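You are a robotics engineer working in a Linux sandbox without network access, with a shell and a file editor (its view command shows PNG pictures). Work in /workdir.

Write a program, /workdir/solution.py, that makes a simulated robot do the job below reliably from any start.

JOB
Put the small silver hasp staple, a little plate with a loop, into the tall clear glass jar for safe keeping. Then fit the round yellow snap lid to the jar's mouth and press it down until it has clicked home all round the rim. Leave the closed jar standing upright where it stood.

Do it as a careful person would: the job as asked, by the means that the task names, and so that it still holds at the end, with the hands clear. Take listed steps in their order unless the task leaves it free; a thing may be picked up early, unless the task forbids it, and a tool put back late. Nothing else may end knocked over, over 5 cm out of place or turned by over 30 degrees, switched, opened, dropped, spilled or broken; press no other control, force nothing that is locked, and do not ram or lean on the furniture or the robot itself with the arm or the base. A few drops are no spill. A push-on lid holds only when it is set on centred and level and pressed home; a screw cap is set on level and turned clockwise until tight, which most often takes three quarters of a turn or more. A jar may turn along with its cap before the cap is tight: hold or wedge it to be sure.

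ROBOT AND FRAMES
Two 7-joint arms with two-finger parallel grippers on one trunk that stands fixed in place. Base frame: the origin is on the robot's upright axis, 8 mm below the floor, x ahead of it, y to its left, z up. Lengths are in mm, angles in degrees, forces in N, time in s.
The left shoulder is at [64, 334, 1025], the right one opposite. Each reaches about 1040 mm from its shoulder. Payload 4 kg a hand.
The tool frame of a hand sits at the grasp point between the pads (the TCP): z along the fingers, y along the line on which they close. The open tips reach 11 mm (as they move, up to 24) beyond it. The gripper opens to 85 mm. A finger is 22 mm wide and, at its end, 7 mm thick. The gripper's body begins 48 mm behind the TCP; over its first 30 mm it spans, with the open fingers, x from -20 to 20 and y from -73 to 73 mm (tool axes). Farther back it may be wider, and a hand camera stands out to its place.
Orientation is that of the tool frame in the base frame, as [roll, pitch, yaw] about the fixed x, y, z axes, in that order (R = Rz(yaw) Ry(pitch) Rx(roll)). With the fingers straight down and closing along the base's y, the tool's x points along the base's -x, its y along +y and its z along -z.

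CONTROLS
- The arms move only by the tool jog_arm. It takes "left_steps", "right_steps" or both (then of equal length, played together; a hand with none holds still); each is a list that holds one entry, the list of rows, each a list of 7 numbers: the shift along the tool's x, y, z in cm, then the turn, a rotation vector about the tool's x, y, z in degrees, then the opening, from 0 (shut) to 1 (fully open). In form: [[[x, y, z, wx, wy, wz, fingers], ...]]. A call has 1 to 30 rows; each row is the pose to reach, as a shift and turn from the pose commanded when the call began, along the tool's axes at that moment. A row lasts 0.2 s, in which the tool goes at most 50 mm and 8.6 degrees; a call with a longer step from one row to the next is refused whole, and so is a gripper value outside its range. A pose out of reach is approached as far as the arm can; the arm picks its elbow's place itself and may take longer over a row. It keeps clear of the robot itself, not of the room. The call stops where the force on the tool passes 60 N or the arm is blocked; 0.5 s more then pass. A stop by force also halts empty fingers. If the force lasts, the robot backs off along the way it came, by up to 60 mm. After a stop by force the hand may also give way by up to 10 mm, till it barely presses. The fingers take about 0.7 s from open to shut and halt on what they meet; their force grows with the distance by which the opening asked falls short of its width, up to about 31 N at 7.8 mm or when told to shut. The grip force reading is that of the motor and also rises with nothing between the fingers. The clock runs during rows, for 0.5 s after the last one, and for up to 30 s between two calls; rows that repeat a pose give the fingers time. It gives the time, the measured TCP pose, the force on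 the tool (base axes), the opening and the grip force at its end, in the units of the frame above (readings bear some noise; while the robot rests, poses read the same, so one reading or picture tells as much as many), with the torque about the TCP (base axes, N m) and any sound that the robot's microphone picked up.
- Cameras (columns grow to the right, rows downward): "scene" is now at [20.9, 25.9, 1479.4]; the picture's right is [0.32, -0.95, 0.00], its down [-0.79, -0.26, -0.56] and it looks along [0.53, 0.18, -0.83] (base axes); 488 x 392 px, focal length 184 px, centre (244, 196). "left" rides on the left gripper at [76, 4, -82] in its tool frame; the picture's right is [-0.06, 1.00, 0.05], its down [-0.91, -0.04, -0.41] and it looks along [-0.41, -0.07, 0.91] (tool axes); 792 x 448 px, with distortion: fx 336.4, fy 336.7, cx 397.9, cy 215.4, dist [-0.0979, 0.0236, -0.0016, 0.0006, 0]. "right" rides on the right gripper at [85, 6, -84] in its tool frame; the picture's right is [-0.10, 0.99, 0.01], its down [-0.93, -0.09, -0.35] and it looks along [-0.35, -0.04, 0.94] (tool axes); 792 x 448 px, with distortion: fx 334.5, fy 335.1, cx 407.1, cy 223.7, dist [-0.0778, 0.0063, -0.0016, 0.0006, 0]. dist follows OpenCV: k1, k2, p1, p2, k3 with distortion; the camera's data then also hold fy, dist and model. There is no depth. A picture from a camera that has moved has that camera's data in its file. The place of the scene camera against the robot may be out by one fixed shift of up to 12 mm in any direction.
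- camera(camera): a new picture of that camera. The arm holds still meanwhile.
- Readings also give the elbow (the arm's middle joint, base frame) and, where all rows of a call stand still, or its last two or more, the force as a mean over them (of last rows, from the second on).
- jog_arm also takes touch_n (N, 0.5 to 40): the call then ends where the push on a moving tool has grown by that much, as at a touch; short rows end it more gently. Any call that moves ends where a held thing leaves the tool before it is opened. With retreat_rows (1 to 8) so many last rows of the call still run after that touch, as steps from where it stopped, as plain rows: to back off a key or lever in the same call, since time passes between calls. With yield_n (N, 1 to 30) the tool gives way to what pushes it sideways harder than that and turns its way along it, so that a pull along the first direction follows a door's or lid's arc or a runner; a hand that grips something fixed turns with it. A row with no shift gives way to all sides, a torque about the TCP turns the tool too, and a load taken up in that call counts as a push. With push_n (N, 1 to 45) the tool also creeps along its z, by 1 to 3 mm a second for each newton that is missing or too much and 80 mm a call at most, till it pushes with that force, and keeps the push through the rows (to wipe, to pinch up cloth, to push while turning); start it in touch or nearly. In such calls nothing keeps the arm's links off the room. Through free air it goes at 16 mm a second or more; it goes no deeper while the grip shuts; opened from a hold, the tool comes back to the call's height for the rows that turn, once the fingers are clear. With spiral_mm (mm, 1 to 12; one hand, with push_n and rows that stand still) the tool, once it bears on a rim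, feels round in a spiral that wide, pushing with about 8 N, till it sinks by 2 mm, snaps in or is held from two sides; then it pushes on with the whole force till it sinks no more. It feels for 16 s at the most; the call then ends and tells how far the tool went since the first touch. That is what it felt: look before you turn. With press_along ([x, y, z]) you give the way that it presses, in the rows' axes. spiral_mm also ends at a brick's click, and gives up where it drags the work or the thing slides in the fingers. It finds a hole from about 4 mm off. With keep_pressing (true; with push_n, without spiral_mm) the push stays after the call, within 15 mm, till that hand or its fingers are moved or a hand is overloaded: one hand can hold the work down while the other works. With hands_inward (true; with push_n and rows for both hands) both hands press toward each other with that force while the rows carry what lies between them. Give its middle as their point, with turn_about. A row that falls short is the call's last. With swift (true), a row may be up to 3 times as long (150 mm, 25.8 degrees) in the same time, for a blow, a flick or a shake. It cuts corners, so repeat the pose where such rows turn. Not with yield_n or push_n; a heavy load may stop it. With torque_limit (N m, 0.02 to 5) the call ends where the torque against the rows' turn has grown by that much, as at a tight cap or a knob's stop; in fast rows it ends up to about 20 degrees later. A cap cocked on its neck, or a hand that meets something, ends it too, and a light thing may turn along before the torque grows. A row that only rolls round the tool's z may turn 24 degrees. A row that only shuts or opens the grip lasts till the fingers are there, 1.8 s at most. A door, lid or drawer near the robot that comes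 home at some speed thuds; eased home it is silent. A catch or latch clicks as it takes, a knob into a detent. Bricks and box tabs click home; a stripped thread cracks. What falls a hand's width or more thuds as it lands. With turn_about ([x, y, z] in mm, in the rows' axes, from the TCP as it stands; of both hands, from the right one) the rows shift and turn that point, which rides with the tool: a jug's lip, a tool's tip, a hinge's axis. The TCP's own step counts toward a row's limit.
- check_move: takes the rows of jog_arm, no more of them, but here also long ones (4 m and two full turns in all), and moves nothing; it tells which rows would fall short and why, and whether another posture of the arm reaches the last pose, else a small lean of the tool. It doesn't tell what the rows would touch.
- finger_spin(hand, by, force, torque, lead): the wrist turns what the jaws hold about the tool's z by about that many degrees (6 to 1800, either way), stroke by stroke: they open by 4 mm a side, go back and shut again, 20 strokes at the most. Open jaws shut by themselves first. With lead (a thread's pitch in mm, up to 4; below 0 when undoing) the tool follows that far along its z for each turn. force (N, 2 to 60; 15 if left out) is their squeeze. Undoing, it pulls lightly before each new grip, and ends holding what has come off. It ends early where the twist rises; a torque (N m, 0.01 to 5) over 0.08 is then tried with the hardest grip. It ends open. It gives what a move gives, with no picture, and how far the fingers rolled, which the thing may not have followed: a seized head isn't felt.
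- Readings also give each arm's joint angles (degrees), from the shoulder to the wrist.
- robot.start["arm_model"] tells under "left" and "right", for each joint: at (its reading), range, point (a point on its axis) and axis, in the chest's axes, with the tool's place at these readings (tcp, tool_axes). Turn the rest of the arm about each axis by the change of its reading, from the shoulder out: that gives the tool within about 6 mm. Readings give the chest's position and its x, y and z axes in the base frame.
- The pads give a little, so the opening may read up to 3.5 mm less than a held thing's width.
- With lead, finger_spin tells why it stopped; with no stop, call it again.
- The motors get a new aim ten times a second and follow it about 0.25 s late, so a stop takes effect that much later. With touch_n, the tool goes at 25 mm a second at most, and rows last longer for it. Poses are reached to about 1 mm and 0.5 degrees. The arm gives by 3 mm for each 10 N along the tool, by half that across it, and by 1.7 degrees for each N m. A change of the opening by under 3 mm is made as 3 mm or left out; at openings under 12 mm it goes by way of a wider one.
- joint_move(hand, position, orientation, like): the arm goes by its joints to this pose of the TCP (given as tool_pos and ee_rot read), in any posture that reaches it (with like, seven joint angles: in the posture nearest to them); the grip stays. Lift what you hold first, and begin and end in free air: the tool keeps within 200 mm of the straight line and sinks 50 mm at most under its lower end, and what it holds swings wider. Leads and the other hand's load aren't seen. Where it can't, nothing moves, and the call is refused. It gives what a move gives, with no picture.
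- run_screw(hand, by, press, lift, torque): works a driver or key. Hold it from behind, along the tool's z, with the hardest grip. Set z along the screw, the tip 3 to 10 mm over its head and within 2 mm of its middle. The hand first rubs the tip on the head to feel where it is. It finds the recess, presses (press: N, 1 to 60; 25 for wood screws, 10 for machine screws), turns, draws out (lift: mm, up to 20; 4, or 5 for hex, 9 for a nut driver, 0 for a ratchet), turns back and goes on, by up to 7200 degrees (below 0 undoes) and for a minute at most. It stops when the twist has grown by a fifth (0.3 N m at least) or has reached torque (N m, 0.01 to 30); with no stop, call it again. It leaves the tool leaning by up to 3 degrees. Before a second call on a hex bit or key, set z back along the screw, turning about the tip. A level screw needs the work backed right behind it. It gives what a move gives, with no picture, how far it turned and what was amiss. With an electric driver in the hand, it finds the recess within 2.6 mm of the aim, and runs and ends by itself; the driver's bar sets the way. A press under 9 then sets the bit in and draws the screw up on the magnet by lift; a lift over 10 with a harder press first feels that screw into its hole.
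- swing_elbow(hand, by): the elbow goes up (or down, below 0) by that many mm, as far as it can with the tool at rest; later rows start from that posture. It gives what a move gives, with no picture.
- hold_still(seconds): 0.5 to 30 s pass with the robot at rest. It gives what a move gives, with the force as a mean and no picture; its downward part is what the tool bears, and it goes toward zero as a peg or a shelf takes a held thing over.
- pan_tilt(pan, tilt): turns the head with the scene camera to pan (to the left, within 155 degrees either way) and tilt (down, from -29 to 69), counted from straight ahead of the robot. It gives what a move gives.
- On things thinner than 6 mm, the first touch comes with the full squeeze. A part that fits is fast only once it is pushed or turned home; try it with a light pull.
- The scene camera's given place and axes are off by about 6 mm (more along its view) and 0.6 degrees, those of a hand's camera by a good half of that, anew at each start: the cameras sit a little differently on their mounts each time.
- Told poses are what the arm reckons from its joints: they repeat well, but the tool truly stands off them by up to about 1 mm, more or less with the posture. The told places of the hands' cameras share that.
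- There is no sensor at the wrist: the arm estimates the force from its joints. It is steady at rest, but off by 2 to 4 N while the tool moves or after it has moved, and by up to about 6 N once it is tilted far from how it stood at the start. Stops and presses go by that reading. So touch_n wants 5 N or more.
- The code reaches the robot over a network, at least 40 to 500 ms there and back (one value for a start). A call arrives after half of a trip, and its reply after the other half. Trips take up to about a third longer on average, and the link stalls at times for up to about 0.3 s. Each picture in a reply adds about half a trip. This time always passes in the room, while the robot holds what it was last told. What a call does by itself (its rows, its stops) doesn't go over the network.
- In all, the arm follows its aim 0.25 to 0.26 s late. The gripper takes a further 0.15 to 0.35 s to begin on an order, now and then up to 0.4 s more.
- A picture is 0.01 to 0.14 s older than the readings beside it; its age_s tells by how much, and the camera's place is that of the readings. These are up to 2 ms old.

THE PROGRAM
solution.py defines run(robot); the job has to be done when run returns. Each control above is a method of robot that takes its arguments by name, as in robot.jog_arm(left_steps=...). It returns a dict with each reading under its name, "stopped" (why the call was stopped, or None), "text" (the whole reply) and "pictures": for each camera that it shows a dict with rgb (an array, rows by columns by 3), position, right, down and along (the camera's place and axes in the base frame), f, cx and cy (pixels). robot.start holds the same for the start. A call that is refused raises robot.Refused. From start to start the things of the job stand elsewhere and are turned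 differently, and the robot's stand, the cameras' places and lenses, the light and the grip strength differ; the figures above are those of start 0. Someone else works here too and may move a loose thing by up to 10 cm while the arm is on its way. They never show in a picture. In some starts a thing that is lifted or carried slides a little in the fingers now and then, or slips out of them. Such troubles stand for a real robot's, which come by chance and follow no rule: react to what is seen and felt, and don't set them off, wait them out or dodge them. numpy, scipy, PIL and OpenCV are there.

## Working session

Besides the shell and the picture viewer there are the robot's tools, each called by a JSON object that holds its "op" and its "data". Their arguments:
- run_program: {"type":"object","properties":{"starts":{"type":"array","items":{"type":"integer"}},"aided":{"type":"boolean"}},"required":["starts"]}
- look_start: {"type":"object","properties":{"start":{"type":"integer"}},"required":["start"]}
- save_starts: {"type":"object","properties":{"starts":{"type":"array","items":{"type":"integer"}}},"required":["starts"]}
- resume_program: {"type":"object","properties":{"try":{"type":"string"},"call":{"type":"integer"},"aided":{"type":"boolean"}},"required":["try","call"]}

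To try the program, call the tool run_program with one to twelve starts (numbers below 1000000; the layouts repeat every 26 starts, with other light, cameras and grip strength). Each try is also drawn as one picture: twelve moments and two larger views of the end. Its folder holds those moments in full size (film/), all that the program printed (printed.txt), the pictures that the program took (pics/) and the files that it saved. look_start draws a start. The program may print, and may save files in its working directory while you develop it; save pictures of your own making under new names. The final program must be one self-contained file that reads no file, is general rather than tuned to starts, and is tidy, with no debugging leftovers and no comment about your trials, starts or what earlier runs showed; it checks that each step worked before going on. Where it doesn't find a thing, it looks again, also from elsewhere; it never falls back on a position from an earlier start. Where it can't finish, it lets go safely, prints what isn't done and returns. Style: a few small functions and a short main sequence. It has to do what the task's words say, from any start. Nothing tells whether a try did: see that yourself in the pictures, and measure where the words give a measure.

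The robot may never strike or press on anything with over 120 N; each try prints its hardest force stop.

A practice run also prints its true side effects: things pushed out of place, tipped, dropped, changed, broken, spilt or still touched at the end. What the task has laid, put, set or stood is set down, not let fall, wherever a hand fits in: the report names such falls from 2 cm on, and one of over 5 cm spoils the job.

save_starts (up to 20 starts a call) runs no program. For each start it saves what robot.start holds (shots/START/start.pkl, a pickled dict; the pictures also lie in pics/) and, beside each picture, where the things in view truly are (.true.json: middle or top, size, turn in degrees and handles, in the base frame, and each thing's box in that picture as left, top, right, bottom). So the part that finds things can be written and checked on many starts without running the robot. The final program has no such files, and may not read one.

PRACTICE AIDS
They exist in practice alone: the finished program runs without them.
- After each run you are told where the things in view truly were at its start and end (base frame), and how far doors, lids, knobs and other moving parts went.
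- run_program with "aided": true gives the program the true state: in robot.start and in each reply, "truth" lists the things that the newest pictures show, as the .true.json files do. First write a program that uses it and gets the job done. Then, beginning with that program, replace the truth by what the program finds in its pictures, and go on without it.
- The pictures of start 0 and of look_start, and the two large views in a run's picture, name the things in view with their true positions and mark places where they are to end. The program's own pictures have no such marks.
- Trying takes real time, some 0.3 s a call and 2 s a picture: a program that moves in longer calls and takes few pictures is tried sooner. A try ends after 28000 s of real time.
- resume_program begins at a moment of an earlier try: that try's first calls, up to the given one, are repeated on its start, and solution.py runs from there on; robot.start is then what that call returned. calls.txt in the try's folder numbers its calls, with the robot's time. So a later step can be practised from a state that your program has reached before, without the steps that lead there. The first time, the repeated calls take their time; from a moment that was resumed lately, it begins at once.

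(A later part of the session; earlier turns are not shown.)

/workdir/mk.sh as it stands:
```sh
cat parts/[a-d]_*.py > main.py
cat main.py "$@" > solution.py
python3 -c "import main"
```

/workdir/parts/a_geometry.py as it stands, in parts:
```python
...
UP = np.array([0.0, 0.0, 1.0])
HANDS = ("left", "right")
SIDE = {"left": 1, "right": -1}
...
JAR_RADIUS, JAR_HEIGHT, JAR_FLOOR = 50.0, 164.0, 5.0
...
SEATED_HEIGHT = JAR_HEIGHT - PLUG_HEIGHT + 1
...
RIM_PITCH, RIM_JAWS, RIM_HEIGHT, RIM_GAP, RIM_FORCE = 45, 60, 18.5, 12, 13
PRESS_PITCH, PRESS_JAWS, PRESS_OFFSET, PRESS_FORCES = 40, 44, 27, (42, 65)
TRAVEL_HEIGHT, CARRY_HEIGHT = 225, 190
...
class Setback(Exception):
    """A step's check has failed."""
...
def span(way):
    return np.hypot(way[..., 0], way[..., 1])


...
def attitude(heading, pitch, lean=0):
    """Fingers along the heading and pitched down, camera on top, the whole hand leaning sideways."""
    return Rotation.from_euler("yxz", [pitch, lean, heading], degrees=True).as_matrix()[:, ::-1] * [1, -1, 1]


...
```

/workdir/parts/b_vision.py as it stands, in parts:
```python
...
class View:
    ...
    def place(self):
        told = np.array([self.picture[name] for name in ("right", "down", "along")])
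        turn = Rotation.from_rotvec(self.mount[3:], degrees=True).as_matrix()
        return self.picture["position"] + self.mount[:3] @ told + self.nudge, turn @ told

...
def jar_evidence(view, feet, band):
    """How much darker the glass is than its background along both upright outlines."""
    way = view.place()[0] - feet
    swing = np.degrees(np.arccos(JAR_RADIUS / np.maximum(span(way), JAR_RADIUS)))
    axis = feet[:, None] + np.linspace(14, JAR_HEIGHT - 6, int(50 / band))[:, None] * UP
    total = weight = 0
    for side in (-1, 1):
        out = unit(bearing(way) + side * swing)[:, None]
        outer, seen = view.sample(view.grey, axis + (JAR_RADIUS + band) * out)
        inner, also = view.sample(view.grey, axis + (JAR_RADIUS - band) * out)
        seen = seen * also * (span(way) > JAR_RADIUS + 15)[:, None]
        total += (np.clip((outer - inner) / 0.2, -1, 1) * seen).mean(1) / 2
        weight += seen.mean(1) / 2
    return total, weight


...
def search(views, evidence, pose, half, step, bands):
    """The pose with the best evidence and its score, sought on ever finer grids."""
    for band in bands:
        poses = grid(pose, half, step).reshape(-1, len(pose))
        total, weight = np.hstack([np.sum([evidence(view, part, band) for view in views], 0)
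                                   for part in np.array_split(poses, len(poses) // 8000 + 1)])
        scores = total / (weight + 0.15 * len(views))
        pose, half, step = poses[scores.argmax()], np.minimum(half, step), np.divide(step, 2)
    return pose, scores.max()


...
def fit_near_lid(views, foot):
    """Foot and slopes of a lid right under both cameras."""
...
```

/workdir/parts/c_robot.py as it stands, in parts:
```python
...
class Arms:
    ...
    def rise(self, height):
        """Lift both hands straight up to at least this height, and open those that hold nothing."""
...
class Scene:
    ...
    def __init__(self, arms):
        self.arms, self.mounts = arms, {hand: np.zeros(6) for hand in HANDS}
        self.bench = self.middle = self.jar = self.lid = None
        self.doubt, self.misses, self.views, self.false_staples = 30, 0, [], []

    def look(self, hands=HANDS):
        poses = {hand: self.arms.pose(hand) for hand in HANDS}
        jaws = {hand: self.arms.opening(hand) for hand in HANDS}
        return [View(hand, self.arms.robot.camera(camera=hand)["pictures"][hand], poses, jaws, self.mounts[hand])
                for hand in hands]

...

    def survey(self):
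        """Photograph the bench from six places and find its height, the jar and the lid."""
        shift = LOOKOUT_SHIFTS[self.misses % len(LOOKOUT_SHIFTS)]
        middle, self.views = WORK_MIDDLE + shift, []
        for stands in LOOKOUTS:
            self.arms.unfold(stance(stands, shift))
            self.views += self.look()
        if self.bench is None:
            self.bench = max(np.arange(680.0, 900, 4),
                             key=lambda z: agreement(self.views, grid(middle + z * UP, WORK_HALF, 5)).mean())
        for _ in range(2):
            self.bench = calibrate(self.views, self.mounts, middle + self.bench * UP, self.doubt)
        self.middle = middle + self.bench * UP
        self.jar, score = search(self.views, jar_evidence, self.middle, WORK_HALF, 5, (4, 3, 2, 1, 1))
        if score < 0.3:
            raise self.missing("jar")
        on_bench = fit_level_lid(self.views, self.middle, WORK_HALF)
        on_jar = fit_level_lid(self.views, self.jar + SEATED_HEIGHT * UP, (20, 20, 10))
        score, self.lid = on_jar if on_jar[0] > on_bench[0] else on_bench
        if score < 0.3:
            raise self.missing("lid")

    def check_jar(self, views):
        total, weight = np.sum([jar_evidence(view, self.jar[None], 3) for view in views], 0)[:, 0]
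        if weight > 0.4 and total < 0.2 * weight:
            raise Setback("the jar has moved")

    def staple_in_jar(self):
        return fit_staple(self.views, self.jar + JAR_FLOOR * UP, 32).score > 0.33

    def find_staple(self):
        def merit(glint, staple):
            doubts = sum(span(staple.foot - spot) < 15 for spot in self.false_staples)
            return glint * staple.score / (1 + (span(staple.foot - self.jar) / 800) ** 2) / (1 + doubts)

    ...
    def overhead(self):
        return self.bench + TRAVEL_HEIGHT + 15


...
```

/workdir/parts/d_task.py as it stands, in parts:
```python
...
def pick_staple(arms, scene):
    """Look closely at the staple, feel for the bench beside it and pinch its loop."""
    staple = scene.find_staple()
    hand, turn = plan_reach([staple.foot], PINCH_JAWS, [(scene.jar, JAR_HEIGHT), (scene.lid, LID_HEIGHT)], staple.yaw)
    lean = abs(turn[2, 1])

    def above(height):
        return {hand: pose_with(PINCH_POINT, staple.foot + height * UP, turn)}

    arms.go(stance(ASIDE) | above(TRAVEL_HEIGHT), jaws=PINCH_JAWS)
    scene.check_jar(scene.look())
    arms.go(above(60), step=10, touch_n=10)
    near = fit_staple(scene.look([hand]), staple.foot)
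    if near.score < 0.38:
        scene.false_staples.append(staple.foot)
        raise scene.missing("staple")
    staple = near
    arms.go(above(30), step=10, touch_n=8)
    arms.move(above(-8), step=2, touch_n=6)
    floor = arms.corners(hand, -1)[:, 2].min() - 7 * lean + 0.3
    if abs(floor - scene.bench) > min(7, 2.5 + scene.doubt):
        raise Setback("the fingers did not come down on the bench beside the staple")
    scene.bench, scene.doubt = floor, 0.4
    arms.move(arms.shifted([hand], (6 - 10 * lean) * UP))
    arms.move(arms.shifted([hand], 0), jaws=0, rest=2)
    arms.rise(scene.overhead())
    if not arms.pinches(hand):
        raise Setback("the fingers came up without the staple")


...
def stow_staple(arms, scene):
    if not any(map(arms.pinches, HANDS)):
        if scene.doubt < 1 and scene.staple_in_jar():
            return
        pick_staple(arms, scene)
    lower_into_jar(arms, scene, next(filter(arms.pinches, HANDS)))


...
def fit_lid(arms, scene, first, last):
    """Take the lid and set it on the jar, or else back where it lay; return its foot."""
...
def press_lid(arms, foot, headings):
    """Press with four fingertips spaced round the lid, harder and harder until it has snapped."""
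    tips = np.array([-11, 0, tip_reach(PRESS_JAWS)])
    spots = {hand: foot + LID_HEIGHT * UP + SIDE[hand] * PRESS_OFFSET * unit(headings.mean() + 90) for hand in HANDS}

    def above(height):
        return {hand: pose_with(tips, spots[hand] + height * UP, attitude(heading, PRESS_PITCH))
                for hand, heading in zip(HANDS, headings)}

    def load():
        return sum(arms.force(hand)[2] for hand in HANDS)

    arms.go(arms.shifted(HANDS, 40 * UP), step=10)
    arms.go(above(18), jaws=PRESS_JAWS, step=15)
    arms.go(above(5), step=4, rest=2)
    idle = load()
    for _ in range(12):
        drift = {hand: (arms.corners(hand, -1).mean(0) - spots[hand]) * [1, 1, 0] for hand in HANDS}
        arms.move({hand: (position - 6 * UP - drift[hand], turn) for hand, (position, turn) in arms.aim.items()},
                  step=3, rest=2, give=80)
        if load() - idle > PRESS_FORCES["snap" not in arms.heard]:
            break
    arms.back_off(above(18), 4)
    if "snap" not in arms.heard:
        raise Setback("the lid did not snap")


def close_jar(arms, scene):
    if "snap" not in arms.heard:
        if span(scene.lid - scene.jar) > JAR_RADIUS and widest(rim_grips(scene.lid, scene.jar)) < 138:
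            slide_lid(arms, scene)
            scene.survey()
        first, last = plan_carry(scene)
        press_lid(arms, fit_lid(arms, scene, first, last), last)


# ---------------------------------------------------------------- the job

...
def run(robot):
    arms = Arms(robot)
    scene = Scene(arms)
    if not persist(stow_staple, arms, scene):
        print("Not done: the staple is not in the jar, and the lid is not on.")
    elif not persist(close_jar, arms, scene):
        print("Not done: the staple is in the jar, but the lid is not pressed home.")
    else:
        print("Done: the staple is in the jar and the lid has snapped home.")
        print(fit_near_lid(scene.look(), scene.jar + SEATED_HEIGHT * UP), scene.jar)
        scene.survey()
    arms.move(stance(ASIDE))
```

View /workdir/tmp/a.png

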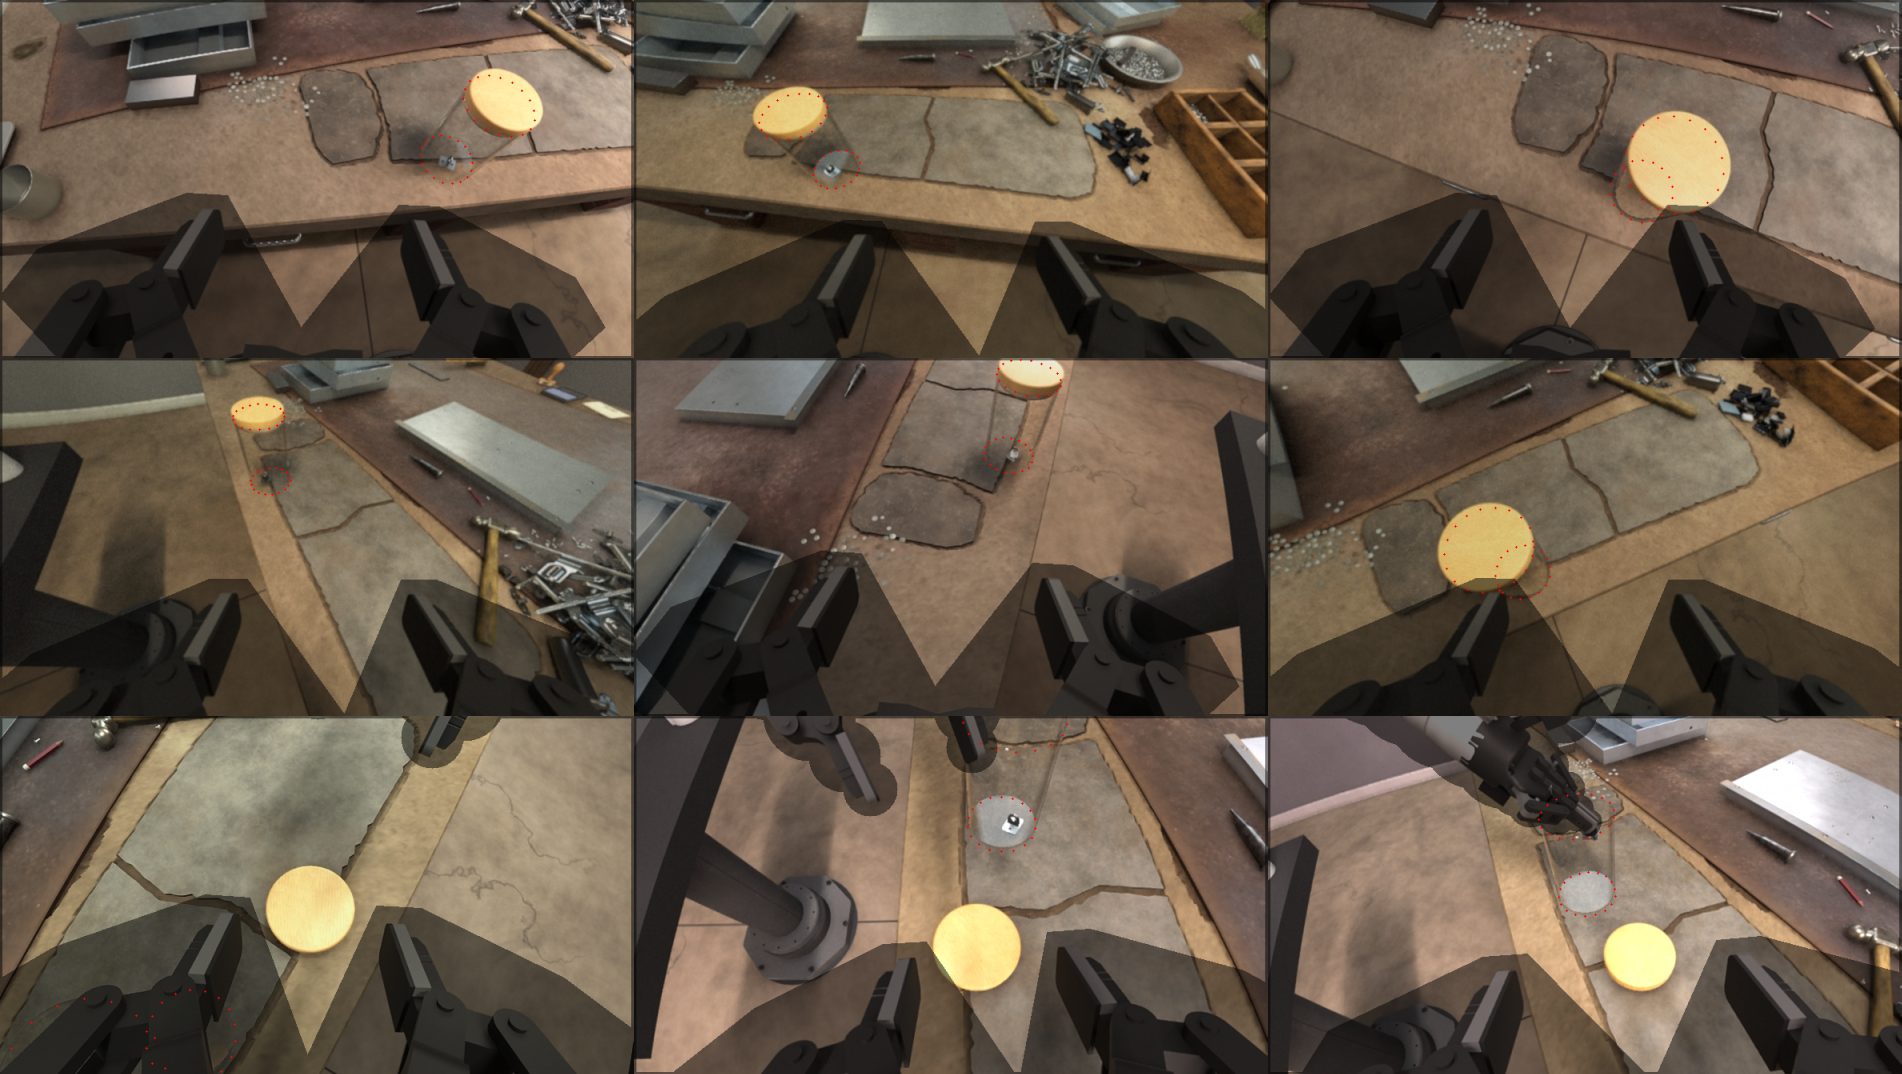

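```bash
cd /workdir && cat > ed.py <<'E'
def sub(f,*pairs):
    f='/workdir/parts/'+f; s=open(f).read()
    for a,b in zip(pairs[::2],pairs[1::2]):
        assert s.count(a)==1,(s.count(a),a)
        s=s.replace(a,b)
    open(f,'w').write(s)
E
python3 - <<'E'
from ed import sub
sub('b_vision.py','''finer grids."""
''','''finer grids."""
    best = -1
''','''        pose, half, step = poses[scores.argmax()], np.minimum(half, step), np.divide(step, 2)
    return pose, scores.max()''','''        pose, best = poses[scores.argmax()], max(best, scores.max())
        half, step = np.minimum(half, step), np.divide(step, 2)
    return pose, best''','np.linspace(14, JAR_HEIGHT - 6','np.linspace(22, JAR_HEIGHT - 6')
sub('c_robot.py','''        total, weight = np.sum([jar_evidence(view, self.jar[None], 3) for view in views], 0)[:, 0]
        if weight > 0.4 and total < 0.2 * weight:
            raise Setback("the jar has moved")
''','''        """Call for a new survey if the jar seems gone, unless one has already confirmed this place."""
        total, weight = np.sum([jar_evidence(view, self.jar[None], 3) for view in views], 0)[:, 0]
        if weight > 0.4 and total < 0.2 * weight and not self.doubts(self.jar):
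            self.doubted.append(self.jar)
            raise Setback("the jar seems to have moved")
''','''            doubts = sum(span(staple.foot - spot) < 15 for spot in self.false_staples)
''','','(1 + doubts)','(1 + self.doubts(staple.foot))','self.views, self.false_staples','self.views, self.doubted',
'''    def survey(self):''','''    def doubts(self, spot):
        """How often a look has failed to show the thing expected at this spot."""
        return sum(span(spot - other) < 15 for other in self.doubted)

    def survey(self):''','self.doubt, self.misses','self.bench_error, self.misses','UP, self.doubt)','UP, self.bench_error)')
sub('d_task.py','scene.false_staples','scene.doubted','2.5 + scene.doubt)','2.5 + scene.bench_error)','scene.bench, scene.doubt =','scene.bench, scene.bench_error =','scene.doubt < 1 and ','',
'''        print(fit_near_lid(scene.look(), scene.jar + SEATED_HEIGHT * UP), scene.jar)
        scene.survey()
''','','position - 6 * UP','position - 4.5 * UP','for _ in range(12):','for _ in range(16):',
'''        press_lid(arms, fit_lid(arms, scene, first, last), last)
''','''        press_lid(arms, fit_lid(arms, scene, first, last), last)
        arms.rise(scene.overhead())
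        fit_near_lid(scene.look(), scene.jar + SEATED_HEIGHT * UP)
''')
sub('a_geometry.py','(42, 65)','(36, 62)')
sub('c_robot.py','.score > 0.33','.score > 0.28')
E
cat >> parts/z_dev.py <<'E'
_run2=run
def run(robot):
    _run2(robot)
    robot.pan_tilt(pan=150,tilt=0)
    for h in HANDS: robot.joint_move(hand=h,position=[500,600*SIDE[h],1300],orientation=Rotation.from_matrix(attitude(70*SIDE[h],-50)).as_euler('xyz',degrees=True).tolist())
E
sh mk.sh parts/z_dev.py
```

```text
(no output)
```

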